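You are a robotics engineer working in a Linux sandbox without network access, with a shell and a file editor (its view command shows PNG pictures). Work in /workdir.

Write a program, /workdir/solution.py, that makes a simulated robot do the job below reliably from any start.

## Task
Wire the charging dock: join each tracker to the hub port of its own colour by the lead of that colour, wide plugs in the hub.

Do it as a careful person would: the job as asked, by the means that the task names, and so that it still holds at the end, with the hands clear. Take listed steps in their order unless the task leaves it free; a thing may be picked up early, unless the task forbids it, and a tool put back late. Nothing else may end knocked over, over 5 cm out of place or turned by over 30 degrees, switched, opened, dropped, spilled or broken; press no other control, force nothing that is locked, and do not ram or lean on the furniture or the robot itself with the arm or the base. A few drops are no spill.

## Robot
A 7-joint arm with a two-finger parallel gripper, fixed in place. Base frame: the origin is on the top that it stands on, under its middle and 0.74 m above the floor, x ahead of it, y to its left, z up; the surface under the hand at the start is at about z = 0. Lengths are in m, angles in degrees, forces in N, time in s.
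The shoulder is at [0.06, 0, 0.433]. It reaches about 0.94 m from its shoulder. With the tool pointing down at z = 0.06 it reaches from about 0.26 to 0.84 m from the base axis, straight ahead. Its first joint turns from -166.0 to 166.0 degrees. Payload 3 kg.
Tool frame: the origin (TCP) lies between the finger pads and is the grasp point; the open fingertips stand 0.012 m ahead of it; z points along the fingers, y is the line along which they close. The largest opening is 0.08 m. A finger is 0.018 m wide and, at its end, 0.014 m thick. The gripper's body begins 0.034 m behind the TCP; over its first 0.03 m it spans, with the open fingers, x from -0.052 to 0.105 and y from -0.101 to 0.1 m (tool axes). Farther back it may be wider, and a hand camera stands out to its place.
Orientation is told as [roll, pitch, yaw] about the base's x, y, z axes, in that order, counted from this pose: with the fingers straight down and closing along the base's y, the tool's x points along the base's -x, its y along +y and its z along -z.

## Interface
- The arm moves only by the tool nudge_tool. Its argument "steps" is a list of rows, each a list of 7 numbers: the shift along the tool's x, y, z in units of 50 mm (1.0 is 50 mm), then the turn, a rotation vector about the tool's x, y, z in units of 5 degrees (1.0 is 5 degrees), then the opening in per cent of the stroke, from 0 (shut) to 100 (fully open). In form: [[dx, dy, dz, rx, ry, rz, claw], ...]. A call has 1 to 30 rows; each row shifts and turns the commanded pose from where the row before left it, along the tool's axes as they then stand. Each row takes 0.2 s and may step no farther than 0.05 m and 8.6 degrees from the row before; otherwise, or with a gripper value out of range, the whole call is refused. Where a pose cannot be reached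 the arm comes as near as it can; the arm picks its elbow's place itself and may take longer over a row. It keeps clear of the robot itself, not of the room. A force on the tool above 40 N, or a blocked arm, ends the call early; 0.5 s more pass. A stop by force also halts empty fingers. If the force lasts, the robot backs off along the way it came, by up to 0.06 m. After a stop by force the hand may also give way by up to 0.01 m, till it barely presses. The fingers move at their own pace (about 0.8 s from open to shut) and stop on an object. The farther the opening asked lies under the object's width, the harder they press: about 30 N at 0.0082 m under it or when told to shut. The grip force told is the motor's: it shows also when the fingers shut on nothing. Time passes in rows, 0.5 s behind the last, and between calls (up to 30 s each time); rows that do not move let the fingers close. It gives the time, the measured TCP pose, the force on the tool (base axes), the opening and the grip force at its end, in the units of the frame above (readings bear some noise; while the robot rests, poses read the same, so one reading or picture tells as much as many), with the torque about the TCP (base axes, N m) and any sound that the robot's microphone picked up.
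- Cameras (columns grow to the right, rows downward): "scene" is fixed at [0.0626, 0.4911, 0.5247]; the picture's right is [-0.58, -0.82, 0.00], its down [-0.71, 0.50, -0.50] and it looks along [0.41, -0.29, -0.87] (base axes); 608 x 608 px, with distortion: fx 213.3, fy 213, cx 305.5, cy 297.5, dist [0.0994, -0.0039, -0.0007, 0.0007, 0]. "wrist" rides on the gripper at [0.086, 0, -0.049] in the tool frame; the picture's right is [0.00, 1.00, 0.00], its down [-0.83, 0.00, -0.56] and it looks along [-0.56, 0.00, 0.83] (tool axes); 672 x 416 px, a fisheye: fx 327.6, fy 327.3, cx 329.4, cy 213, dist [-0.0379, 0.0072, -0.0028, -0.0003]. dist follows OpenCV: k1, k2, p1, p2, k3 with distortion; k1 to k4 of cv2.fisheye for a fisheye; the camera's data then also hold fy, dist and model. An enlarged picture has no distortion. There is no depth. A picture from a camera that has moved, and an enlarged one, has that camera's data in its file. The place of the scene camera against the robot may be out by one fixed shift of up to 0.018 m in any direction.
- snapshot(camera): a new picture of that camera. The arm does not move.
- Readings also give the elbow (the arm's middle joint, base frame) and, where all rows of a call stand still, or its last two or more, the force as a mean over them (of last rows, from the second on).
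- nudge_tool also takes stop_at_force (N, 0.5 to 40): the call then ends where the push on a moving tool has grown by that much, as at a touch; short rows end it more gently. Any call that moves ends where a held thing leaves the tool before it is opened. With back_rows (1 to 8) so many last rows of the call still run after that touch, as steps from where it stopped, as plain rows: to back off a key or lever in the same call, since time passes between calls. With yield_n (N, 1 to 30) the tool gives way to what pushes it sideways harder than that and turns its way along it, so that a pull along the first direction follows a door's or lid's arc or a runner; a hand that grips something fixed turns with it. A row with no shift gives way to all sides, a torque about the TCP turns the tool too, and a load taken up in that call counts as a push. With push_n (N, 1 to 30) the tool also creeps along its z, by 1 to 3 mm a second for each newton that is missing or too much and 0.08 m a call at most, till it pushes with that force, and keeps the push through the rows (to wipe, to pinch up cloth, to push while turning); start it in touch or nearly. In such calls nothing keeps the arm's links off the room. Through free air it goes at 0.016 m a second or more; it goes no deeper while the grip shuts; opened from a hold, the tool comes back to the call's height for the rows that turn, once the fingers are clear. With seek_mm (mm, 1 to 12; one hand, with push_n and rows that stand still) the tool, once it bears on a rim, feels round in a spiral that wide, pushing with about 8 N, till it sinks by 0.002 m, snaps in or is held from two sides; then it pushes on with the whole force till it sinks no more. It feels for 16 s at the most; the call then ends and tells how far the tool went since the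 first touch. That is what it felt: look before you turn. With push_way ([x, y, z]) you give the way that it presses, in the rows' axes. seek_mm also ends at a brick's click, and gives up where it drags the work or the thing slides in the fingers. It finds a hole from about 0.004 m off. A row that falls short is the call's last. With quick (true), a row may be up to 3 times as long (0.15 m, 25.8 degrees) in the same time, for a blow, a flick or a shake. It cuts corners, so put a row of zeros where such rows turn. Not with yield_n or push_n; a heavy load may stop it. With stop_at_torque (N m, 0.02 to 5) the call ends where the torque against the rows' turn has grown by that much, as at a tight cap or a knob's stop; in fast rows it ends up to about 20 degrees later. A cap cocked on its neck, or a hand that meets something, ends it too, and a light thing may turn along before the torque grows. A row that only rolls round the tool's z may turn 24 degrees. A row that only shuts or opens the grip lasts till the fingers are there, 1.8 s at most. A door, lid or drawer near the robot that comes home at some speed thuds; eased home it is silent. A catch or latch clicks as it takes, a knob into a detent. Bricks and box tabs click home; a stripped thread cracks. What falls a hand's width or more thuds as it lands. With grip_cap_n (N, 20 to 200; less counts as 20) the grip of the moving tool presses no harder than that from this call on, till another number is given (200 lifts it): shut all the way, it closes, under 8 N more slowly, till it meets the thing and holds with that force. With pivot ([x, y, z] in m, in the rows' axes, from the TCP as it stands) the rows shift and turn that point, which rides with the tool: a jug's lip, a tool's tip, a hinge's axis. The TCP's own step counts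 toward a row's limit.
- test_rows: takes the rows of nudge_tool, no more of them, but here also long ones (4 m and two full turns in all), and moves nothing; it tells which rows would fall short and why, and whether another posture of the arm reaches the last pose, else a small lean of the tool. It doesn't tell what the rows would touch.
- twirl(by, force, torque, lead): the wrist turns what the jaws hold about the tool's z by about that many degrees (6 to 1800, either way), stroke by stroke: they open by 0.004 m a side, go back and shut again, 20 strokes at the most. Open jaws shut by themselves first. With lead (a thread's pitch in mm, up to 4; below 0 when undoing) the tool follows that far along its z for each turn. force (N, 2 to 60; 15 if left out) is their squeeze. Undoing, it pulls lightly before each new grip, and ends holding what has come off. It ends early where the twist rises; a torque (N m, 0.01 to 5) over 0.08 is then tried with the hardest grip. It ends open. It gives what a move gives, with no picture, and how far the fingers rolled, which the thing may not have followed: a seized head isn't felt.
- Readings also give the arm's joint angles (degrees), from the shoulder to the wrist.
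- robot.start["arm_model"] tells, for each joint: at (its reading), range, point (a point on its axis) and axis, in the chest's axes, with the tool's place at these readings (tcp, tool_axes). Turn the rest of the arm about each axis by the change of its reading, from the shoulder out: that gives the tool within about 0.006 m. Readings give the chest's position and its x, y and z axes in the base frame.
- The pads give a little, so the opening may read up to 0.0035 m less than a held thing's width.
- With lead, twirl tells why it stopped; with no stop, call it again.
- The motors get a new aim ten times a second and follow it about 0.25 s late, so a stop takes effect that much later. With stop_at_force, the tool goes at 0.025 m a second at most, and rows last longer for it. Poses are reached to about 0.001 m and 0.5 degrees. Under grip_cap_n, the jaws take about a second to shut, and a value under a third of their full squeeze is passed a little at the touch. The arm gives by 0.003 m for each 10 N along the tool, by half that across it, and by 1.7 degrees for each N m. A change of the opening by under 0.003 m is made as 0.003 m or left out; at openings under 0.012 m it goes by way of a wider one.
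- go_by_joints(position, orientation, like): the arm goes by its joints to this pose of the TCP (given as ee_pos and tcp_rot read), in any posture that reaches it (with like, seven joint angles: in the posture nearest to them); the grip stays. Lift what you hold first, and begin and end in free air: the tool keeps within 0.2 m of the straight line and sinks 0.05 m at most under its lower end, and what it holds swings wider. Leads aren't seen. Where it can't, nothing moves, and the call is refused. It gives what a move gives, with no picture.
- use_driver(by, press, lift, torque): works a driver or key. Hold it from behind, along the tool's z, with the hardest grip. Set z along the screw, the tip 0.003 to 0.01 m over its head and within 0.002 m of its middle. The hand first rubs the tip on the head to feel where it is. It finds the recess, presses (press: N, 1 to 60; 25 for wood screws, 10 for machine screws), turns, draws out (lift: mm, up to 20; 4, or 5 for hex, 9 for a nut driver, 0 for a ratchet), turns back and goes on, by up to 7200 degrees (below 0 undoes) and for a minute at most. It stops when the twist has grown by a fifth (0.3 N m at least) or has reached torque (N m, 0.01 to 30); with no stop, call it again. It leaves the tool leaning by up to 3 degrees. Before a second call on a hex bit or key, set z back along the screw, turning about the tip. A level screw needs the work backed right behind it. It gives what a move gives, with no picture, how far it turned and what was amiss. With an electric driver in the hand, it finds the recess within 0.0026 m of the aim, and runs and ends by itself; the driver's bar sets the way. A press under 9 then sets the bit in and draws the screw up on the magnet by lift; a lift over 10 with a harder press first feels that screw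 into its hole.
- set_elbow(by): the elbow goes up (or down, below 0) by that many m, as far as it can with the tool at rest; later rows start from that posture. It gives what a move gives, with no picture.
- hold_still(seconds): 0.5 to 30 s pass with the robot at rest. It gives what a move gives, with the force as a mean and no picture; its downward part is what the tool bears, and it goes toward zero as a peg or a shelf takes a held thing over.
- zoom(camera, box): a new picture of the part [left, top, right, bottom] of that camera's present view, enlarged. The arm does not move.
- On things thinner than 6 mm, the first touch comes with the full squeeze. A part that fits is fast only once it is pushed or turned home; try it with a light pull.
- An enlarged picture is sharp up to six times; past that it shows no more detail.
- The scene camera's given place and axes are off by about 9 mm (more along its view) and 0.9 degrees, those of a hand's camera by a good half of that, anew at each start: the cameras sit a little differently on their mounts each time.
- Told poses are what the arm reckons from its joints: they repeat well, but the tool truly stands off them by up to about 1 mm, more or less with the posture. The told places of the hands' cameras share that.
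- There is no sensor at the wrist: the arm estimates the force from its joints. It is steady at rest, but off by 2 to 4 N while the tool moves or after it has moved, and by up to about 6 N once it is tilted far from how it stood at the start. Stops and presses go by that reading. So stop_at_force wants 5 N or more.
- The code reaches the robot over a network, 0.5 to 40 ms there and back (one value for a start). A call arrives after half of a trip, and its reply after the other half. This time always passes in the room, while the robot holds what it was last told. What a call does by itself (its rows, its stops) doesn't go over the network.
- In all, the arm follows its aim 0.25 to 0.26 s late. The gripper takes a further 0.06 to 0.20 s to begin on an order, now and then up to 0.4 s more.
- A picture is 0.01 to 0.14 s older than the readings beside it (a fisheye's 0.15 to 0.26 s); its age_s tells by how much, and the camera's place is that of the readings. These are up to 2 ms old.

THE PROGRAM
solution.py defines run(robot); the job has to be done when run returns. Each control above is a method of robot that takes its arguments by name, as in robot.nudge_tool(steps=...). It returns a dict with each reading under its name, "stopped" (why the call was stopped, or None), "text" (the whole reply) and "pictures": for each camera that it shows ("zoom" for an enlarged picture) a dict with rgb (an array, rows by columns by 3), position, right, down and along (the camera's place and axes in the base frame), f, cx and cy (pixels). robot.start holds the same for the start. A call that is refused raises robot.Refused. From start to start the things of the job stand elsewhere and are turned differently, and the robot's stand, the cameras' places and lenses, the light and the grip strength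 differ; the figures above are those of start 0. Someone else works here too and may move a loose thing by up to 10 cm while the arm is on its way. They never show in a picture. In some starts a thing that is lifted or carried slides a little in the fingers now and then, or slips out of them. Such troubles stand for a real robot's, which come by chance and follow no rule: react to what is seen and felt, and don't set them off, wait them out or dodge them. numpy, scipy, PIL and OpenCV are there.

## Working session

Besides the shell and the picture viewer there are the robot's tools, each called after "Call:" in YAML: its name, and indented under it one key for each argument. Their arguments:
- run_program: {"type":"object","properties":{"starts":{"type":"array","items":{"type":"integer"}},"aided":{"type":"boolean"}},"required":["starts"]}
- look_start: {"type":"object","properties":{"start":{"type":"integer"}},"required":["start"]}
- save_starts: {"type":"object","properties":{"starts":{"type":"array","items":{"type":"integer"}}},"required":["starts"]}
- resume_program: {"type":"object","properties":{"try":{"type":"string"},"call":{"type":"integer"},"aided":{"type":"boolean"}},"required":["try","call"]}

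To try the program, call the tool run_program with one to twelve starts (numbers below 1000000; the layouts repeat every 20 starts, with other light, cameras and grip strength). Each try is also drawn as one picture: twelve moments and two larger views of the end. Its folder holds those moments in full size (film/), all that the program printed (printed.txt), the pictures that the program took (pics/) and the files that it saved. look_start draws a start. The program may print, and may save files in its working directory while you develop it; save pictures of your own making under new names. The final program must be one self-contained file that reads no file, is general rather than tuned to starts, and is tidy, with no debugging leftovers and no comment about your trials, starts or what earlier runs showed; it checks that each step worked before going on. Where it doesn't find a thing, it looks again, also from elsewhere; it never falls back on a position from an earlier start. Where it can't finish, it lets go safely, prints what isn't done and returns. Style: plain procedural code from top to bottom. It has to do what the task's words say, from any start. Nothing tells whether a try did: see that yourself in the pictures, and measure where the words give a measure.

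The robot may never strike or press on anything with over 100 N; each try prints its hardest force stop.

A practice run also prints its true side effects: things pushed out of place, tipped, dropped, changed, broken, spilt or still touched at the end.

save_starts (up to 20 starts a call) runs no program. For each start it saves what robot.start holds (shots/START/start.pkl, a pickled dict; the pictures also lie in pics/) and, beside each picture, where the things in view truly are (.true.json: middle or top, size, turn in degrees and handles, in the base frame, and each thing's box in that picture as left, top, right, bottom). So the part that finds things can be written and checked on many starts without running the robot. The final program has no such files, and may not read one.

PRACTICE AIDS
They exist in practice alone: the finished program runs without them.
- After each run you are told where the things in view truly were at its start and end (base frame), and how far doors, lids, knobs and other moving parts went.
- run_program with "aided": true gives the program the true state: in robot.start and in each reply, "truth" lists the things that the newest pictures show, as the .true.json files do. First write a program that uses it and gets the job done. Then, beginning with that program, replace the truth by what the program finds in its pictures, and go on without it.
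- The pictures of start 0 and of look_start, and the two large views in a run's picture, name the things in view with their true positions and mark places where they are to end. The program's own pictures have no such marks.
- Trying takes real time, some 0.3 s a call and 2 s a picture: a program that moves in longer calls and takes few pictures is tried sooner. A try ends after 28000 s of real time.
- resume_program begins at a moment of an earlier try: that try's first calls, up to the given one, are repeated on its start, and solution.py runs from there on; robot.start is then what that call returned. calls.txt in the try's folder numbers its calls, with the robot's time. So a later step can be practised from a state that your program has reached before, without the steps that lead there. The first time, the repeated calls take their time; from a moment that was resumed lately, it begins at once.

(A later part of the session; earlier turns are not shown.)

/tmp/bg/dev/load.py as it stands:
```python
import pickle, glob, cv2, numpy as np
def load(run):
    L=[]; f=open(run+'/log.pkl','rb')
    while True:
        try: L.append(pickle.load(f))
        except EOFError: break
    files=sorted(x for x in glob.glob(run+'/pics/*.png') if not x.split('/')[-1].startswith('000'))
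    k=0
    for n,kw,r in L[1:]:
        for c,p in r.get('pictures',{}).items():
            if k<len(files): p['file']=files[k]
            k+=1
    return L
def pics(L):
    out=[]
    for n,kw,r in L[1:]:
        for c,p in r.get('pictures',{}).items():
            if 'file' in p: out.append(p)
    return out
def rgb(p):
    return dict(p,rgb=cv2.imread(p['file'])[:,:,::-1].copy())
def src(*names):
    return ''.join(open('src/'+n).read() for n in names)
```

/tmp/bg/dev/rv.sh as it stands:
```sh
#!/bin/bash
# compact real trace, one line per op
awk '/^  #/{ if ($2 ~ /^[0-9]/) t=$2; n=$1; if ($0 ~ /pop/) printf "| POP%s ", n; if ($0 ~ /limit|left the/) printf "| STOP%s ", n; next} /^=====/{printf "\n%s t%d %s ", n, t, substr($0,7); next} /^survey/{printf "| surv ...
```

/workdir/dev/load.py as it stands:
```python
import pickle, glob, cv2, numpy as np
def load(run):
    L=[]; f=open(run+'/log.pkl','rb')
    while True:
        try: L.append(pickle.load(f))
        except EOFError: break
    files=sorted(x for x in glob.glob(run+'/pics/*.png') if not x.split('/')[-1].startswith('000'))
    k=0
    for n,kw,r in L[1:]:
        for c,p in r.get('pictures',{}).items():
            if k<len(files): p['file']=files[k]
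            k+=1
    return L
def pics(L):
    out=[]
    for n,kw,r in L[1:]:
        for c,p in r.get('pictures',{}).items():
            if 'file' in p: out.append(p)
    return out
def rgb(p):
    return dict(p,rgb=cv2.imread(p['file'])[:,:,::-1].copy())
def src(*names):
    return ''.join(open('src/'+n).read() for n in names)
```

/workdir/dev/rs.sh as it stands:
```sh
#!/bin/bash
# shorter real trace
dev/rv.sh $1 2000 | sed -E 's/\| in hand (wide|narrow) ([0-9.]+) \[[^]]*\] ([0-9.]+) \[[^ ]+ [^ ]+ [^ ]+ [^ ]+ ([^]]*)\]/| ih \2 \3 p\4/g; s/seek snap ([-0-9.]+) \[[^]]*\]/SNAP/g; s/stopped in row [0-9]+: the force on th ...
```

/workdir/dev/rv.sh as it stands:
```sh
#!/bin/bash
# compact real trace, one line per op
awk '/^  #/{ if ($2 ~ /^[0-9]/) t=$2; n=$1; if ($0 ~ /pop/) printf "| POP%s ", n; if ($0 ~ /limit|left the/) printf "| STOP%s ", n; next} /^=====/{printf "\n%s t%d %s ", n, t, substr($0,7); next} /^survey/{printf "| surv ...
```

View /tmp/m.png

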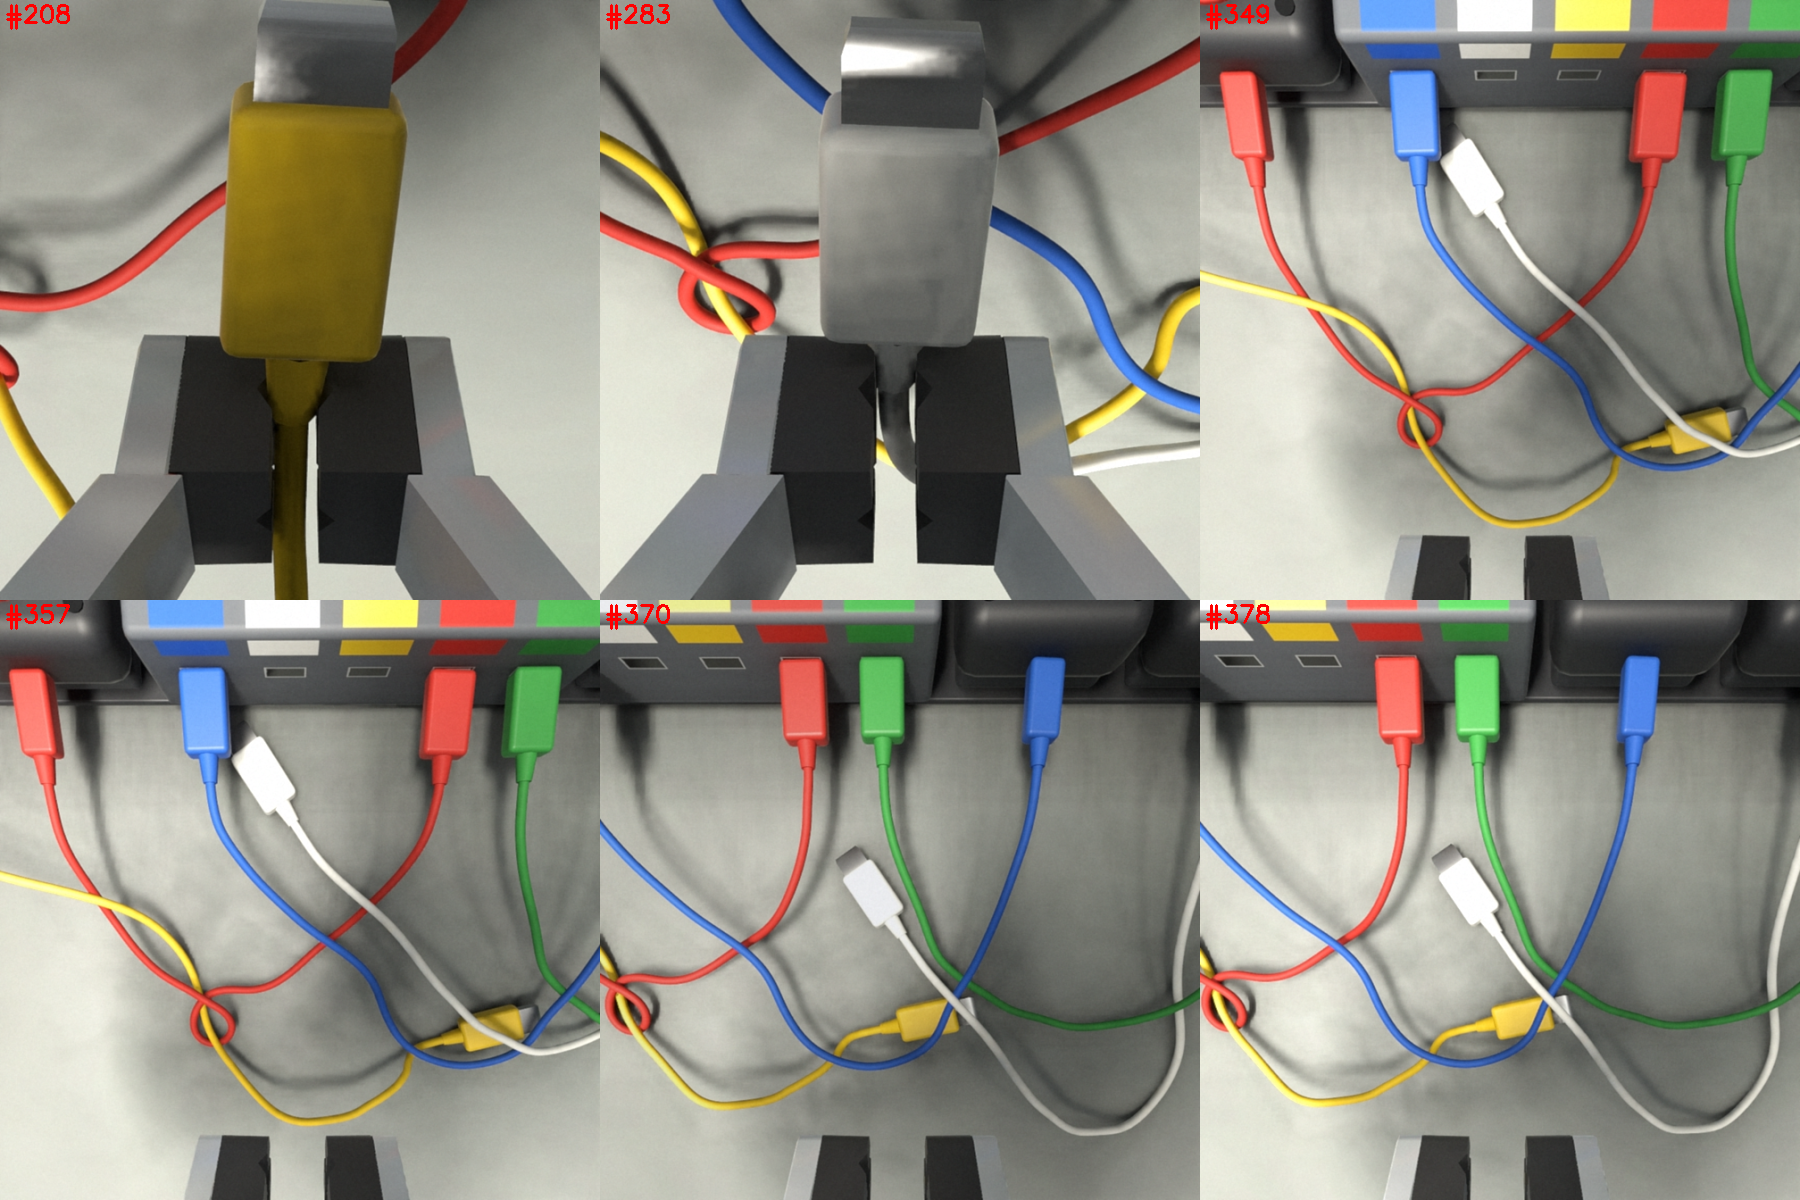

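```bash
cd /workdir; cat dev/phys.py; ls dev
```

```text
"""My own rough cable model, for comparing handling orders."""
import sys,glob,time,pickle,os; sys.path.insert(0,'dev')
import numpy as np, mujoco, cv2
from scipy.spatial.transform import Rotation as Rot
cv2.setNumThreads(1)
PORTS={('green','wide'):-0.058,('red','wide'):-0.029,('yellow','wide'):0,('white','wide'):0.029,('blue','wide'):0.058,('green','narrow'):-0.262,('white','narrow'):-0.19,('blue','narrow'):-0.118,('red','narrow'):0.118,('yellow','narrow'):0.19}
RGB={'red':(220,50,45),'yellow':(230,200,30),'green':(40,160,50),'blue':(40,100,220),'white':(235,235,235)}
CAX=np.array([[0.0,1.0,0.0],[-0.8274,0.0,-0.5616],[-0.5616,0.0,0.8274]]).T
TD=np.diag([-1.,1,-1]); W={'wide':.0079,'narrow':.0059}; TP={'wide':.0225,'narrow':.020}
PAR=dict(EI=2.8e-4,rho=0.016,plug=0.0075,mu=0.5,tau=0.08,rest=1.0,fl=0.0,N=17,L=0.34,dt=0.004,yld=float(os.environ.get('YLD',.32)))
def layouts():
    if os.path.exists('dev/layouts.pkl'): return pickle.load(open('dev/layouts.pkl','rb'))
    from lay import layout
    known={2:(.275,.271),4:(.375,.271),5:(.375,.271),6:(.325,.221),9:(.275,.221),14:(.375,.271),16:(.375,.271),17:(.375,.271)}
    out={}
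    for n in range(20):
        d,hx,fy,_=layout(n); hx,fy=known.get(n,(hx,fy))
        out[n]=(hx,fy,{(c,k):(d[f'{k} {c} plug']['centre'][0]-hx,d[f'{k} {c} plug']['centre'][1]-fy,np.radians(d[f'{k} {c} plug']['yaw']+90)) for c,k in PORTS})
    pickle.dump(out,open('dev/layouts.pkl','wb')); return out
def plug_xml(c,k,s,P):
    w=W[k]; m=P['plug']
    return f'<geom name="{c}{k}" type="box" size=".013 {w} .0045" mass="{m}" class="l"/><geom type="box" pos="{s*(TP[k]+.013)/2} 0 0" size="{(TP[k]-.013)/2} {w-.002} .002" mass="{m/5}" class="t"/><geom type="capsule" fromto="{-s*.014} 0 0 {-s*.020} 0 0" size=".0027" mass="{m/10}" class="l"/>'
def build(cols,hx,fy,P):
    N=P['N']; l=P['L']/N; k=P['EI']/l; x=''; eq=''
    for c in cols:
        s=f'<body name="{c}wide"><freejoint/>'+plug_xml(c,'wide',-1,P)
        J=f'<joint type="ball" stiffness="{k}" damping="{k*P["tau"]}" frictionloss="{P["fl"]}" armature="2e-7" %s/>'
        for i in range(N): s+=f'<body name="{c}{i}" pos="{.0225 if i==0 else l} 0 0">'+J%''+f'<geom type="capsule" fromto="0 0 0 {l} 0 0" size=".0018" mass="{P["rho"]*l}" class="l"/>'
        s+=f'<body name="{c}narrow" pos="{l+.0225} 0 0">'+J%'pos="-.0225 0 0"'+plug_xml(c,'narrow',1,P)+'</body>'*(N+2); x+=s
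        for kk in W: eq+=f'<weld name="{c}{kk}" site1="s{c}{kk}" site2="p{c}{kk}" active="false" solref=".008 1" solimp=".9995 .9999 .001" torquescale="1"/>'
        x=x.replace(f'<geom name="{c}wide"',f'<site name="p{c}wide" euler="0 0 180"/><geom name="{c}wide"').replace(f'<geom name="{c}narrow"',f'<site name="p{c}narrow"/><geom name="{c}narrow"')
        x+=''.join(f'<site name="s{c}{kk}" pos="{PORTS[c,kk]} .0140 .034" euler="0 0 -90"/>' for kk in W)
    dock='<geom class="d" pos="0 -.0505 .028" size=".078 .05 .028"/><geom class="d" pos="-.036 -.03 .003" size=".265 .036 .003"/>'+''.join(f'<geom class="d" pos="{u} -.0325 .028" size=".032 .032 .027"/>' for (c,kk),u in PORTS.items() if kk=='narrow')
    dock+=f'<geom class="d" pos="-.433 .172 .053" size=".045 .043 .053"/><geom class="d" pos="-.48 .1 .005" size=".135 .12 .005"/><geom class="d" pos="{.055-hx} {.12-fy} .08" size=".1 .1 .02"/>'
    fing=''.join(f'<body name="f{s}" gravcomp="1"><joint name="f{s}" type="slide" axis="0 {s} 0" range="0 .04" damping="60" armature="1"/><geom class="h" pos="0 {s*.007} .003" size=".009 .007 .009"/><geom class="h" pos="0 {s*.0115} -.020" size=".0095 .009 .014" friction=".4"/></body>' for s in (-1,1))
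    return mujoco.MjModel.from_xml_string(f'''<mujoco><size memory="60M"/><option timestep="{P['dt']}" integrator="implicitfast" cone="elliptic" impratio="5" iterations="25" tolerance="1e-6" jacobian="sparse"/>
<default><geom solref=".004 1" solimp=".97 .995 .0005" friction="{P['mu']} .003 .0001"/><default class="l"><geom contype="1" conaffinity="15"/></default><default class="t"><geom contype="8" conaffinity="0"/></default>
<default class="d"><geom type="box" contype="2" conaffinity="0"/></default><default class="h"><geom type="box" contype="4" conaffinity="10" friction="1.0 .005 .0001" condim="4" mass=".03" priority="1" solimp=".995 .9995 .0005"/></default></default>
<worldbody><geom name="table" type="box" pos="-.21 -.1 -.05" size=".5 .35 .05" contype="3" conaffinity="8"/><geom type="plane" pos="0 0 -.74" size="3 3 1" contype="2" conaffinity="8"/>{dock}{x}
<body name="hand" gravcomp="1">{''.join(f'<joint name="{n}" type="slide" axis="{a}" damping="250"/>' for n,a in zip("xyz",("1 0 0","0 1 0","0 0 1")))}{''.join(f'<joint name="{n}" axis="{a}" damping="1.8" armature=".01"/>' for n,a in zip("cba",("0 0 1","0 1 0","1 0 0")))}
<inertial pos="0 0 0" mass="1" diaginertia=".003 .003 .003"/><body name="tool" quat="0 0 1 0" gravcomp="1"><geom class="h" pos="0 0 -.064" size=".024 .1 .03" friction=".4"/><geom class="h" pos=".092 0 -.060" size=".016 .022 .012" euler="0 -34 0" friction=".4"/>{fing}</body></body></worldbody>
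<equality>{eq}{''.join(f'<weld name="g{i}" body1="tool" body2="{cols[0]}wide" active="false" solref=".008 1" solimp=".998 .9995 .001" torquescale=".05"/>' for i in range(3))}<joint joint1="f1" joint2="f-1" solref=".004 1" solimp=".99 .999 .001"/></equality>
<actuator>{''.join(f'<position joint="{n}" kp="5000"/>' for n in "xyz")}{''.join(f'<position joint="{n}" kp="34"/>' for n in "cba")}<position joint="f1" kp="6000" forcerange="-12 12"/></actuator></mujoco>''')
class World:
    def __init__(s,n,seed=0,cols=None,**par):
        s.P=P=dict(PAR,**par); s.hx,s.fy,pl=layouts()[n%20]; s.cols=cols or list(RGB); s.rg=rg=np.random.default_rng(seed)
        s.m=m=build(s.cols,s.hx,s.fy,P); s.d=d=mujoco.MjData(m); N=P['N']; l=P['L']/N
        for j,c in enumerate(rg.permutation(s.cols)):
            x,y,h=pl[c,'wide']; a=m.jnt_qposadr[m.body(c+'wide').jntadr[0]]
            if seed: x,y=x+rg.normal()*.004,max(y+rg.normal()*.004,.03)
            d.qpos[a:a+3]=x,y,.005+.0065*j; d.qpos[a+3:a+7]=np.cos((h+np.pi)/2),0,0,np.sin((h+np.pi)/2)
            ang=np.clip(((np.arange(N)+.5)*l-(P['L']-.094)/2)/.03,0,np.pi); dd=np.diff(np.r_[0,ang,np.pi])
            for i,t in enumerate(dd):
                d.qpos[a+7+4*i:a+11+4*i]=np.cos(t/2),0,0,np.sin(t/2); t*=P['rest']; m.qpos_spring[a+7+4*i:a+11+4*i]=np.cos(t/2),0,0,np.sin(t/2)
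        s.q=m.joint('x').qposadr[0]; s.v=m.joint('x').dofadr[0]; s.eq={(c,k):m.equality(c+k).id for c in s.cols for k in W}; s.heard=''
        s.hg=set(np.where(m.geom_contype==4)[0]); s.ip=s.v; s.pull={k:0 for k in s.eq}; s.hold={k:rg.uniform(9,16) for k in s.eq}
        s.jump(np.array([0,.15,.2]),Rot.from_euler('ZYX',[90,30,0],degrees=True).as_matrix()@TD,.03); s.run(.6)
    def six(s,p,A):
        e=Rot.from_matrix(A@TD).as_euler('ZYX'); e[0]=(e[0]+np.radians(60))%(2*np.pi)-np.radians(60); return np.r_[p,e]
    def jump(s,p,A,w):
        s.d.ctrl[:6]=s.d.qpos[s.q:s.q+6]=s.six(p,A); s.d.ctrl[6]=s.d.qpos[s.q+6]=s.d.qpos[s.q+7]=w/2; s.d.qvel[s.v:]=0; mujoco.mj_forward(s.m,s.d)
    def pose(s): q=s.d.qpos[s.q:s.q+6]; return q[:3].copy(),Rot.from_euler('ZYX',q[3:]).as_matrix()@TD
    def width(s): return max(0,s.d.qpos[s.q+6]+s.d.qpos[s.q+7])
    def force(s): return -s.d.qfrc_constraint[s.v:s.v+3]
    def touching(s): g=s.d.contact.geom; return bool(np.isin(g,list(s.hg)).any())
    def run(s,T,to=None,w=None,stop=None):
        d=s.d; n=max(1,int(round(T/.02))); c0=d.ctrl[:6].copy(); sub=int(round(.02/s.P['dt']))
        for i in range(n):
            if to is not None: d.ctrl[:6]=c0+(to-c0)*(i+1)/n
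            if w is not None: d.ctrl[6]+=np.clip((w/2 if w>1e-4 else -.003)-d.ctrl[6],-.001,.001)
            mujoco.mj_step(s.m,d,sub)
            if s.P['yld']:
                if not hasattr(s,'J'): s.J=s.m.jnt_qposadr[s.m.jnt_type==1][:,None]+np.array([1,2,3,0])
                q,r=d.qpos[s.J],s.m.qpos_spring[s.J]; over=np.abs((q*r).sum(1))<np.cos(s.P['yld']/2)
                if over.any():
                    R=Rot.from_quat(r[over]); v=(R.inv()*Rot.from_quat(q[over])).as_rotvec(); n_=np.linalg.norm(v,axis=1,keepdims=True)
                    s.m.qpos_spring[s.J[over]]=(R*Rot.from_rotvec(v*(1-s.P['yld']/n_))).as_quat()
            for k,e in s.eq.items():
                if d.eq_active[e] and k!=getattr(s,'fresh',None):
                    r=np.where((d.efc_type==0)&(d.efc_id==e))[0]; f=np.linalg.norm(d.efc_force[r[:3]])
                    s.pull[k]+=.4*(f-s.pull[k])
                    if s.pull[k]>s.hold[k]*(1 if s.width()<.017 or d.qpos[s.q+2]>.07 else 5) and (abs(d.efc_force[r[2]])<.8*f or d.qpos[s.q+2]>.06): d.eq_active[e]=0; s.heard+='pop'; s.pull[k]=0; print('   [pop]',k)
            if stop and stop(): return False
        return True
    def pinch(s,on):
        m,d=s.m,s.d; E=[m.equality(f'g{i}').id for i in range(3)]
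        for e in E: d.eq_active[e]=0
        if not on: return []
        F=[m.body(f'f{i}').id for i in (-1,1)]; B=m.geom_bodyid[d.contact.geom]; t=m.body('tool').id
        side=[{int(b[0]+b[1]-f) for b,c in zip(B,d.contact) if f in b and c.dist<0 and abs(c.frame[:3]@d.xmat[t].reshape(3,3)[:,1])>.8} for f in F]
        both=[b for b in side[0]&side[1] if b and b not in F]; both.sort(key=lambda b:-m.body_mass[b]); seen=set(); out=[]
        for b in both:
            if m.body_rootid[b] in seen or len(out)==3: continue
            seen.add(m.body_rootid[b]); e=E[len(out)]; out.append(m.body(b).name); m.eq_obj2id[e]=b; R0,R1=d.xmat[t].reshape(3,3),d.xmat[b].reshape(3,3)
            m.eq_data[e,:3]=0; m.eq_data[e,3:6]=(d.xpos[b]-d.xpos[t])@R0; m.eq_data[e,6:10]=Rot.from_matrix(R0.T@R1).as_quat(scalar_first=True); m.eq_data[e,10]=1 if m.body_mass[b]>.004 else .02; d.eq_active[e]=1
        return out
    def plug(s,c,k):
        t=s.d.site('p'+c+k); return t.xpos.copy(),t.xmat.reshape(3,3).copy()
    def brief(s,c,k):
        p,R=s.plug(c,k); return np.r_[p[:2]*1000,(np.degrees(np.arctan2(R[1,0],R[0,0]))+270)%360-180]
    def cord(s,c):
        p,R=s.plug(c,'narrow'); return np.array([s.d.body(f'{c}{i}').xpos for i in range(s.P['N'])]+[p-R[:,0]*.0225])
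    def paint(s,proj,eye,shape,f):
        im=np.full(shape+(3,),(185,190,205),np.uint8); B=lambda *a:np.array(np.meshgrid(*a)).reshape(3,-1).T
        def poly(Q,col,convex=True):
            p,z=proj(Q)
            if (z>.008).any(): cv2.fillConvexPoly(im,cv2.convexHull(np.clip(p[z>.008]*16,-4e5,4e5).astype(np.int32)),col,cv2.LINE_AA,4)
        poly(B(np.linspace(-.7,.29,34),np.linspace(-.3,.25,23),[0]),(150,150,147))
        poly(B([-.3,.23],[-.07,.006],[0,.006]),(60,60,65))
        poly(B([-.078,.078],[-.1,0],[.006,.056]),(105,108,118))
        for (c,k),u in PORTS.items():
            if k=='narrow': poly(B([u-.032,u+.032],[-.064,0],[.006,.055]),(70,70,76))
        for (c,k),u in PORTS.items(): poly(B([u-.011,u+.011],[-.022,-.002] if k=='wide' else [-.04,-.02],[.056]),RGB[c])
        it=[]
        for c in s.cols:
            C=s.cord(c); C=np.vstack([C[:1],np.c_[.75*C[:-1]+.25*C[1:],.25*C[:-1]+.75*C[1:]].reshape(-1,3),C[-1:]])
            for a,b in zip(C,C[1:]): it.append(((a[2]+b[2])/2+.0018,np.vstack([a+OCT,b+OCT]),RGB[c]))
            for k in W:
                p,R=s.plug(c,k); w=W[k]
                it.append((p[2]+.002,B([.013,TP[k]],[-w+.002,w-.002],[-.0015,.0015])@R.T+p,(100,100,100)))
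                it.append((p[2]+.0021,np.vstack([OCT*[0,1.85,1.85]-[.013,0,0],OCT*[0,1.3,1.3]-[.0225,0,0]])@R.T+p,RGB[c]))
                it.append((p[2]+.0035,B([-.013,.013],[-w,w],[-.0037,.0037])@R.T+p,RGB[c]))
        p,A=s.pose(); h=s.width()/2+.0002
        for sd in (-1,1): it.append((p[2]-.012,B([-.009,.009],[sd*h,sd*(h+.014)],[-.03,.012])@A.T+p,(40,40,42)))
        for _,Q,col in sorted(it,key=lambda t:t[0]): poly(Q,col)
        return im
    def top(s):
        return s.paint(lambda Q:(np.c_[(.30-Q[:,0])*900,(Q[:,1]+.035)*900],np.ones(len(Q))),None,(290,600),0)
OCT=np.array([[np.cos(a)*np.cos(b),np.sin(a)*np.cos(b),np.sin(b)] for a in np.arange(8)*np.pi/4 for b in (-.8,0,.8)]+[[0,0,1],[0,0,-1]])*.0018
a.png
b.png
ba0.py
ba1.py
cal.py
cv.py
det.py
e1.py
e10.py
e2.py
e3.py
e4.py
e5.py
e6.py
e7.py
e8.py
e9.py
ex1.py
fake.py
ff.py
fit.py
fv.sh
harness.py
hub.py
ih2.py
ih3.py
inhand.py
ins.py
ins2.py
lay.py
layouts.pkl
lib0.py
load.py
m_scene0.png
m_scene1.png
m_wrist0.png
m_wrist1.png
mk.sh
mont.py
ord.sh
phys.py
pl0.py
pl1.py
rp.py
rs.sh
rv.sh
show.py
src_013
src_014
src_015
src_017
src_018
src_019
stub.py
sv.py
t1.py
t10.py
t2.py
t3.py
t4.py
t5.py
t6.py
t7.py
t8.py
t9.py
top0.py
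tr.py
x0.py
x1.py
x2.py
```

```bash
cd /workdir; for r in runs/01[3-8]*; do n=$(dev/rs.sh $r 2000 | grep -c ' True [-0-9]'); echo "$r $n"; done | awk '$2>0'; dev/rs.sh runs/018_start73 230; python3 - <<'E'
import sys; sys.path.insert(0,'dev')
from load import *
L=load('runs/019_start82')
print([t for t in L[139][2]['truth'] if 'yellow' in t['name']])
E
```

```text
runs/014_start43 1
runs/015_start44 5
runs/015_start47 3
runs/015_start50 3
runs/018_start62 1
runs/018_start65 1
runs/018_start68 5
runs/018_start73 6
runs/018_start79 2

#22 t30 yellow wide 0.9 [23.9 138.2] -24 0.38 | grip body at 0 tilt 14 open 22 price 0.00 | ih 0.88 0.88 p1. | SNAP | s 0.61 -0.9 5.2 
#38 t55 yellow narrow 0.86 [-78.8 151.1] -53 -0.37 | grip body at 0 tilt 14 open 18 price 0.00 | ih 0.83 0.8 p-80.8 | SNAP | s 0.57 -0.1 1.5 
#52 t85 green narrow 0.97 [13.9 40.6] 12 -0.41 | grip cord at -32 tilt 7 open 12 out [-13. 59.] price 3.85 | put down [-35. 145.] -17 
#65 t107 green narrow 0.97 [-35.1 143.7] -13 -0.38 | grip body at 0 tilt 25 open 18 price 0.05 | ih 0.72 0.9 p-62.9 | SNAP | s 0.76 -2.7 -22.7 
#82 t141 green wide 0.7 [41.2 85.5] 84 0.15 | grip body at 0 tilt 14 roll -8 open 22 run-in 20 price 1.44 | take failed -0.6 0.0167 
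#91 t158 green wide 0.85 [38.2 88.2] 90 0.37 | grip body at 0 tilt 7 roll -8 open 22 run-in 21 price 2.48 | ih 0.53 0.84 p-265.5 | put down [-50. 145.] 52 
#107 t187 green wide 0.95 [-66.7 134.1] -10 0.33 | grip body at 0 tilt 14 open 22 price 0.13 | ih 0.86 0.87 p-28.1 | SNAP | s 0.91 -1.9 8.1 | survey 
#127 t224 red wide 0.97 [132.8 150.4] 17 0.33 | grip collar at -23 tilt 7 open 12 run-in -2 price 0.50 | ih 0.9 0.91 p-12.6 | ih 0.62 0.67 p106.2 | SNAP | s 0.69 -1.1 -31.6 
#143 t252 red narrow 0.79 [88.2 126.2] 19 -0.24 | grip collar at -24 tilt 7 turn 8 open 15 run-in -2 out [-16. 45.] price 1.98 | take failed 0.9 0.0 
#152 t264 red narrow 0.85 [88.9 126.4] 77 -0.36 | grip collar at -23 tilt 7 open 12 run-in -2 out [-39. 9.] price 2.56 | ih 0.9 0.9 p2. | seek 3.4 [-0.0004, -0.0006, 0.0022] | ih 0.9 0.93 p-72.3 | press False True 0.0049 [0.3, 32.
#177 t318 red narrow 0.59 [-139.2 170.6] -14 -0.09 | grip body at 0 tilt 25 open 18 run-in 11 price 1.12 | ih 0.52 0.6 p-75.7 | taut 1 None [-1.6, 0.9, -1.2] | put down [207. 187.] 122 
#194 t353 red narrow 0.79 [200.6 179.7] 121 True -0.54 | grip any at 10 tilt 7 open 15 price 3.26 | taut 4 stop | put down [225. 153.] 114 
#207 t382 red narrow 0.78 [226.7 152.7] 110 True -0.25 | grip any at 0 tilt 7 open 15 price 3.49 | taut 4 stop | put down [207. 187.] 122 
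#220 t410 blue wide 0.76 [-100.2 92.4] 10 0.09 | grip collar at -23 tilt 7 open 12 run-in -2 out [-9. 49.] price 2.60 | STOP#228 | survey 
#238 t438 blue wide 0.83 [-110.5 102.7] -3 0.32 | grip body at 0 tilt 14 open 22 out [1. 16.] price 0.00 | ih 0.66 0.76 p64.9 | SNAP | s 0.79 -1.3 9.1 
#254 t467 blue narrow 0.92 [-158.2 77.1] -58 -0.34 | grip body at 0 tilt 14 roll 8 open 18 price 0.24 | ih 0.82 0.86 p-159. | SNAP | s 0.64 -1.8 -21.7 
#270 t500 white narrow 0.9 [-265.6 131.7] -24 -0.4 | grip collar at -23 tilt 7 open 12 run-in -2 price 0.50 | ih 0.92 0.93 p-104.6 | ih 1.07 1.05 p-14.5 | SNAP | s 0.96 -1.5 -6.7 
#285 t524 white wide 0.95 [-247.2 105.7] -89 0.44 | grip collar at -23 tilt 7 open 22 run-in 36 out [52. 1.] price 2.78 | take failed 0.4 0.0148 
#294 t542 white wide 0.92 [-249.4 106.7] -91 0.43 | grip any at 0 tilt 7 open 22 price 3.07 | put down [-80. 170.] 17 
#305 t563 white wide 0.77 [-90.7 171.] -2 0.14 | grip collar at -23 tilt 7 open 22 run-in 36 price 2.35 | take failed 2.7 0.0167 
#316 t580 white wide 0.73 [-118.1 199.7] -26 True -0.29 | grip any at 10 tilt 7 open 15 price 3.86 | taut 6 stop | put down [108. 199.] 118 
#329 t608 white wide 0.78 [90.1 187.4] 123 0.18 | grip collar at -23 tilt 7 open 12 run-in -2 out [-22. -14.] price 2.26 | ih 0.84 0.96 p-5.3 | seek 1.8 [-0.0016, -0.0076, -0.0025] | s 0.94 0. 21.7 | s 0.92 -0.6 20. 
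#347 t654 red narrow 0.79 [212.2 189.8] 107 True -0.18 | grip any at 10 tilt 7 open 15 price 3.41 | taut 4 stop | put down [225. 153.] 114 
#360 t681 red narrow 0.78 [231.4 156.1] 103 True -0.17 | grip any at 10 tilt 7 open 15 price 3.28 | taut 2 stop | put down [207. 187.] 122 | Not done: these plugs are not in their ports: narrow red 

[{'name': 'yellow lead', 'centre': [0.394, 0.379, 0.02], 'corners': [[0.505, 0.448, 0.02], [0.505, 0.448, 0.02], [0.281, 0.322, 0.032], [0.277, 0.305, 0.034]], 'top_z': 0.037}, {'name': 'wide yellow plug', 'centre': [0.276, 0.285, 0.034], 'size': [0.016, 0.009, 0.045], 'yaw': 177.0, 'tilt': 90, 'foot_top_z': [0.029, 0.039]}, {'name': 'narrow yellow plug', 'centre': [0.519, 0.459, 0.012], 'size': [0.012, 0.009, 0.042], 'yaw': -136.0, 'tilt': 66, 'foot_top_z': [-0.003, 0.026]}]
```

```bash
cd /workdir; wc -l src/*.py; cat dev/mk.sh; cat src/a_base.py src/b_arm.py
```

```text
  152 src/a_base.py
  112 src/b_arm.py
  214 src/c_dock.py
  203 src/d_plugs.py
  215 src/e_bench.py
  209 src/f_grip.py
  397 src/g_run.py
 1502 total
#!/bin/bash
cd /workdir; cat src/[a-z]_*.py "$@" dev/harness.py > solution.py; python3 -m py_compile solution.py && wc -l solution.py
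"""Wire the charging dock: each lead joins the hub port and the tracker of its colour."""
import functools
import itertools

import cv2
import numpy as np
from scipy import ndimage
from scipy.optimize import least_squares, linear_sum_assignment
from scipy.spatial.transform import Rotation

UP = np.array([0.0, 0.0, 1.0])
COLOURS = ("red", "yellow", "green", "blue", "white")
HUES = {"red": 3.0, "yellow": 52.0, "green": 125.0, "blue": 217.0}

# The dock's build, in its own frame: x along it, y out of the ports' face, z up from the bench.
HUB_PITCH = 0.029
HUB_TOP = 0.0562
LABEL_WIDTH = 0.0222
TOP_LABEL_Y = (-0.0019, -0.0226)
FRONT_LABEL_Z = (0.0448, 0.0532)
PORT_Z = 0.034
RIMS = {"wide": (0.0139, 0.0063), "narrow": (0.0097, 0.0043)}
FIRST_TRACKER, TRACKER_PITCH = 0.118, 0.072

# The plugs' build: the body's width and thickness, the tip's lead on the body's middle, and where that middle rests.
BODY = {"wide": (0.0158, 0.009), "narrow": (0.0118, 0.009), "on edge": (0.009, 0.013)}
TIP = {"wide": 0.0225, "narrow": 0.020}
SHOULDER = -0.013
COLLAR_HOLD = SHOULDER - 0.0106
COLLAR_END = -0.0225
LYING_Z = 0.0045
SEATED_Y = 0.0147
CORD_LENGTH, CORD_STEP = 0.34, 0.004
CORD_ROOT_Y, TAUT = 0.04, 0.348

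# Once the dock is measured, all places are told in its frame. WAY leads into the ports.
WAY = np.array([0.0, -1.0, 0.0])
WAY_YAW = -np.pi / 2
NOSE_UP = np.cross(WAY, UP)
CARRY_Z = 0.09
MAP_CORNER, MAP_CELL, MAP_SHAPE = np.array([-0.42, 0.0]), 0.001, (300, 840)

# How much it matters to catch a bit of a loose cord, of a plug, or of a cord that is plugged in.
LOOSE, THICK, TIED = 0.24, 0.48, 0.6
MOST_TRIES, MOST_RESEATS, MOST_STEPS = 20, 9, 160

# The robot's build: the corner of the plate that it stands on, and its hand in the tool frame.
PLATE_CORNER = np.array([0.156, 0.221, 0.101])
FINGERTIP = 0.012
CAMERA_AT = np.array([0.0855, 0.0, -0.0495])
TOOL_DOWN = np.diag([-1.0, 1.0, -1.0])


def unit(v):
    return v / (np.linalg.norm(v, axis=-1, keepdims=True) + 1e-12)


def spin(rotvec):
    return Rotation.from_rotvec(rotvec).as_matrix()


def heading(angle):
    return np.array([np.cos(angle), np.sin(angle), 0.0])


def angle_between(a, b):
    return np.degrees(np.linalg.norm(Rotation.from_matrix(a.T @ b).as_rotvec()))


# ---------------------------------------------------------------- cameras

def make_view(picture, mount=None):
    """A picture with its camera; mount holds the shift, turn and focal error found by calibration."""
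    view = dict(picture)
    view["told_axes"] = Rotation.from_matrix(np.array([picture[k] for k in ("right", "down", "along")]).T).as_matrix()
    return mounted(view, np.zeros(7) if mount is None else mount)


def mounted(view, mount):
    told = view["told_axes"]
    return dict(view, axes=told @ spin(mount[3:6]), centre=view["position"] + told @ mount[:3],
                focal=view["f"] * (1 + mount[6]))


def lens_radius(view, tangent):
    """Distance from the picture's middle, in focal lengths, of a ray that has this tangent."""
    k = view.get("dist")
    if k is None:
        return tangent
    if view["model"] == "fisheye":
        a = np.arctan(tangent)
        return a * np.polyval([k[3], k[2], k[1], k[0], 1.0], a * a)
    return tangent * np.polyval([k[1], k[0], 1.0], tangent * tangent)


def project(view, points):
    q = (points - view["centre"]) @ view["axes"]
    xy = q[..., :2] / np.maximum(q[..., 2:], 1e-3)
    if view.get("dist") is not None:
        r = np.linalg.norm(xy, axis=-1, keepdims=True) + 1e-9
        xy = xy * lens_radius(view, r) / r
    return xy * view["focal"] + [view["cx"], view["cy"]]


def rays(view, pixels):
    xy = (np.asarray(pixels, float) - [view["cx"], view["cy"]]) / view["focal"]
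    if view.get("dist") is not None:
        tangents = np.tan(np.linspace(0, 1.3 if view["model"] == "fisheye" else 1.15, 400))
        r = np.linalg.norm(xy, axis=-1, keepdims=True) + 1e-9
        xy = xy * np.interp(r, lens_radius(view, tangents), tangents) / r
    return np.concatenate([xy, np.ones_like(xy[..., :1])], -1) @ view["axes"].T


def on_level(view, pixels, z):
    d = rays(view, pixels)
    return view["centre"] + d * (z - view["centre"][2]) / np.minimum(d[..., 2:], -1e-3)


def in_picture(view, pixels, margin=4):
    rows, columns = view["rgb"].shape[:2]
    return (pixels.min(-1) > margin) & (pixels[..., 0] < columns - margin) & (pixels[..., 1] < rows - margin)


def sample(image, pixels):
    """The picture's values at pixels of any shape (..., 2)."""
    flat = pixels.reshape(-1, 2).astype(np.float32)
    padded = np.resize(flat, (len(flat) // 1024 + 1, 1024, 2))
    values = cv2.remap(image, padded[..., 0], padded[..., 1], cv2.INTER_LINEAR, borderMode=cv2.BORDER_REPLICATE)
    return values.reshape(-1, *image.shape[2:])[:len(flat)].reshape(pixels.shape[:-1] + image.shape[2:])


def balanced(rgb):
    """The picture without its colour cast, as floats. What was burnt out stays white."""
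    image = rgb.astype(np.float32)
    some = image[::6, ::6].reshape(-1, 3)
    top = some.max(1)
    grey = some[(top > 50) & (top < 250) & (some.min(1) > 0.65 * top)]
    if len(grey) > 50:
        cast = np.median(grey / grey.mean(1, keepdims=True), axis=0)
        image = np.minimum(image * (cast.max() / cast), 255)
    return image


def hue_and_strength(image):
    """The hue and saturation of a balanced picture. Yellow pales where red and green are both burnt out, so there it counts double."""
    hue, strength, value = cv2.split(cv2.cvtColor(image, cv2.COLOR_RGB2HSV))
    burnt = np.clip((image[..., :2].min(-1) - 240) / 12, 0, 1)
    return hue, np.maximum(strength, np.minimum(strength * (1 + burnt), 0.45)) * np.clip(value / 40, 0, 1)


def near_hue(hue, colour):
    return np.abs((hue - HUES[colour] + 180) % 360 - 180) < 24


# ---------------------------------------------------------------- the arm

def tool_axes(way, tilt, roll=0.0):
    """Fingers leaning by tilt degrees from straight down toward the level direction way, camera ahead, rolled about way."""
    t = np.radians(tilt)
    x, z = way * np.cos(t) + UP * np.sin(t), way * np.sin(t) - UP * np.cos(t)
    return spin(way * np.radians(roll)) @ np.array([x, np.cross(z, x), z]).T


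def tcp_of(tip, axes):
    """The TCP's place with the fingertips' middle at tip."""
    return tip - FINGERTIP * axes[:, 2]


def note(arm, reply):
    """Keep the readings of a reply, in the frame that the arm works in."""
    arm["reply"] = reply
    arm["pos"] = (np.array(reply["ee_pos"], float) - arm["origin"]) @ arm["frame"]
    arm["axes"] = arm["frame"].T @ Rotation.from_euler("xyz", reply["tcp_rot"], degrees=True).as_matrix() @ TOOL_DOWN
    arm["width"] = reply["gripper_width"]
    arm["popped"] |= "pop" in str(reply.get("heard", ""))
    if reply["stopped"] or "aim" not in arm:
        arm["aim"], arm["aim_axes"] = arm["pos"], arm["axes"]
    return reply


def work_from(arm, origin, frame):
    """Leave the base frame for one with this origin and these axes."""
    arm["aim"], arm["aim_axes"] = (arm["aim"] - origin) @ frame, frame.T @ arm["aim_axes"]
    arm["origin"], arm["frame"] = origin, frame
    note(arm, arm["reply"])


def leg(pos=None, axes=None, opening=None, step=0.045, rows=1):
    """One stretch of a move; what is left out stays as it is."""
    return pos, axes, opening, step, rows


def rows_of(arm, legs, most_turn):
    """The rows that run these legs, and the commanded pose and opening after each."""
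    rows, aims = [], []
    pos, axes, opening = arm["aim"], arm["aim_axes"], arm["opening"]
    for to, to_axes, to_opening, step, least in legs:
        to, to_axes = pos if to is None else to, axes if to_axes is None else to_axes
        opening = opening if to_opening is None else to_opening
        turn = Rotation.from_matrix(axes.T @ to_axes).as_rotvec()
        count = int(np.ceil(max(least, np.linalg.norm(to - pos) / step, np.degrees(np.linalg.norm(turn)) / most_turn)))
        shift = (to - pos) / count
        for _ in range(count):
            rows.append(np.r_[axes.T @ shift / 0.05, np.degrees(turn) / count / 5, opening / 0.0008].tolist())
            pos, axes = pos + shift, axes @ spin(turn / count)
            aims.append((pos, axes, opening))
    return rows, aims


def in_reach(arm, *poses):
    """Whether the arm could pass through these poses in turn."""
    rows, _ = rows_of(arm, [leg(pos, axes, step=1.0) for pos, axes in poses], 60)
    text = arm["robot"].test_rows(steps=rows)["text"]
    return "every row is in reach" in text


def move(arm, *legs, **options):
    """Run the legs, in as few calls as may be. False where the arm was stopped."""
    rows, aims = rows_of(arm, legs, 8.3)
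    arm["heard"] = ""
    for first in range(0, len(rows), 30):
        arm["aim"], arm["aim_axes"], arm["opening"] = aims[min(first + 30, len(rows)) - 1]
        reply = note(arm, arm["robot"].nudge_tool(steps=rows[first:first + 30], **options))
        arm["heard"] += str(reply.get("heard", ""))
        if reply["stopped"]:
            return False
    return True


def fly(arm, *legs):
    """A move that ends in free air, where the measured pose has to agree with the commanded one."""
    done = move(arm, *legs)
    arrived = np.linalg.norm(arm["pos"] - arm["aim"]) < 0.004 and angle_between(arm["axes"], arm["aim_axes"]) < 2.5
    share = 0.6 if arrived else 1.0
    arm["aim"] = arm["aim"] + share * (arm["pos"] - arm["aim"])
    arm["aim_axes"] = arm["aim_axes"] @ spin(share * Rotation.from_matrix(arm["aim_axes"].T @ arm["axes"]).as_rotvec())
    return done and arrived


def above(pos, z=CARRY_Z):
    return np.array([pos[0], pos[1], z])


def rise(arm):
    """The legs, if any, that bring the hand straight up to where it may travel."""
    return [leg(above(arm["aim"]), step=0.025)] if arm["aim"][2] < CARRY_Z - 0.01 else []


def look(arm, size=None, middle=(330, 208)):
    """A picture from the hand: the whole of it, or a square of that size enlarged."""
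    if size is None:
        picture = arm["robot"].snapshot(camera="wrist")["pictures"]["wrist"]
    else:
        left, top = int(np.clip(middle[0] - size / 2, 0, 672 - size)), int(np.clip(middle[1] - size / 2, 0, 416 - size))
        picture = arm["robot"].zoom(camera="wrist", box=[left, top, left + size, top + size])["pictures"]["zoom"]
    view = make_view(picture, arm["mount"])
    return dict(view, centre=(view["centre"] - arm["origin"]) @ arm["frame"], axes=arm["frame"].T @ view["axes"],
                tool=arm["pos"], tool_axes=arm["axes"])


def camera_to(arm, place, way, tilt):
    """Bring the hand's camera to that place and let the arm come to rest."""
    axes = tool_axes(way, tilt)
    return fly(arm, *rise(arm), leg(place - axes @ CAMERA_AT, axes), leg())
```

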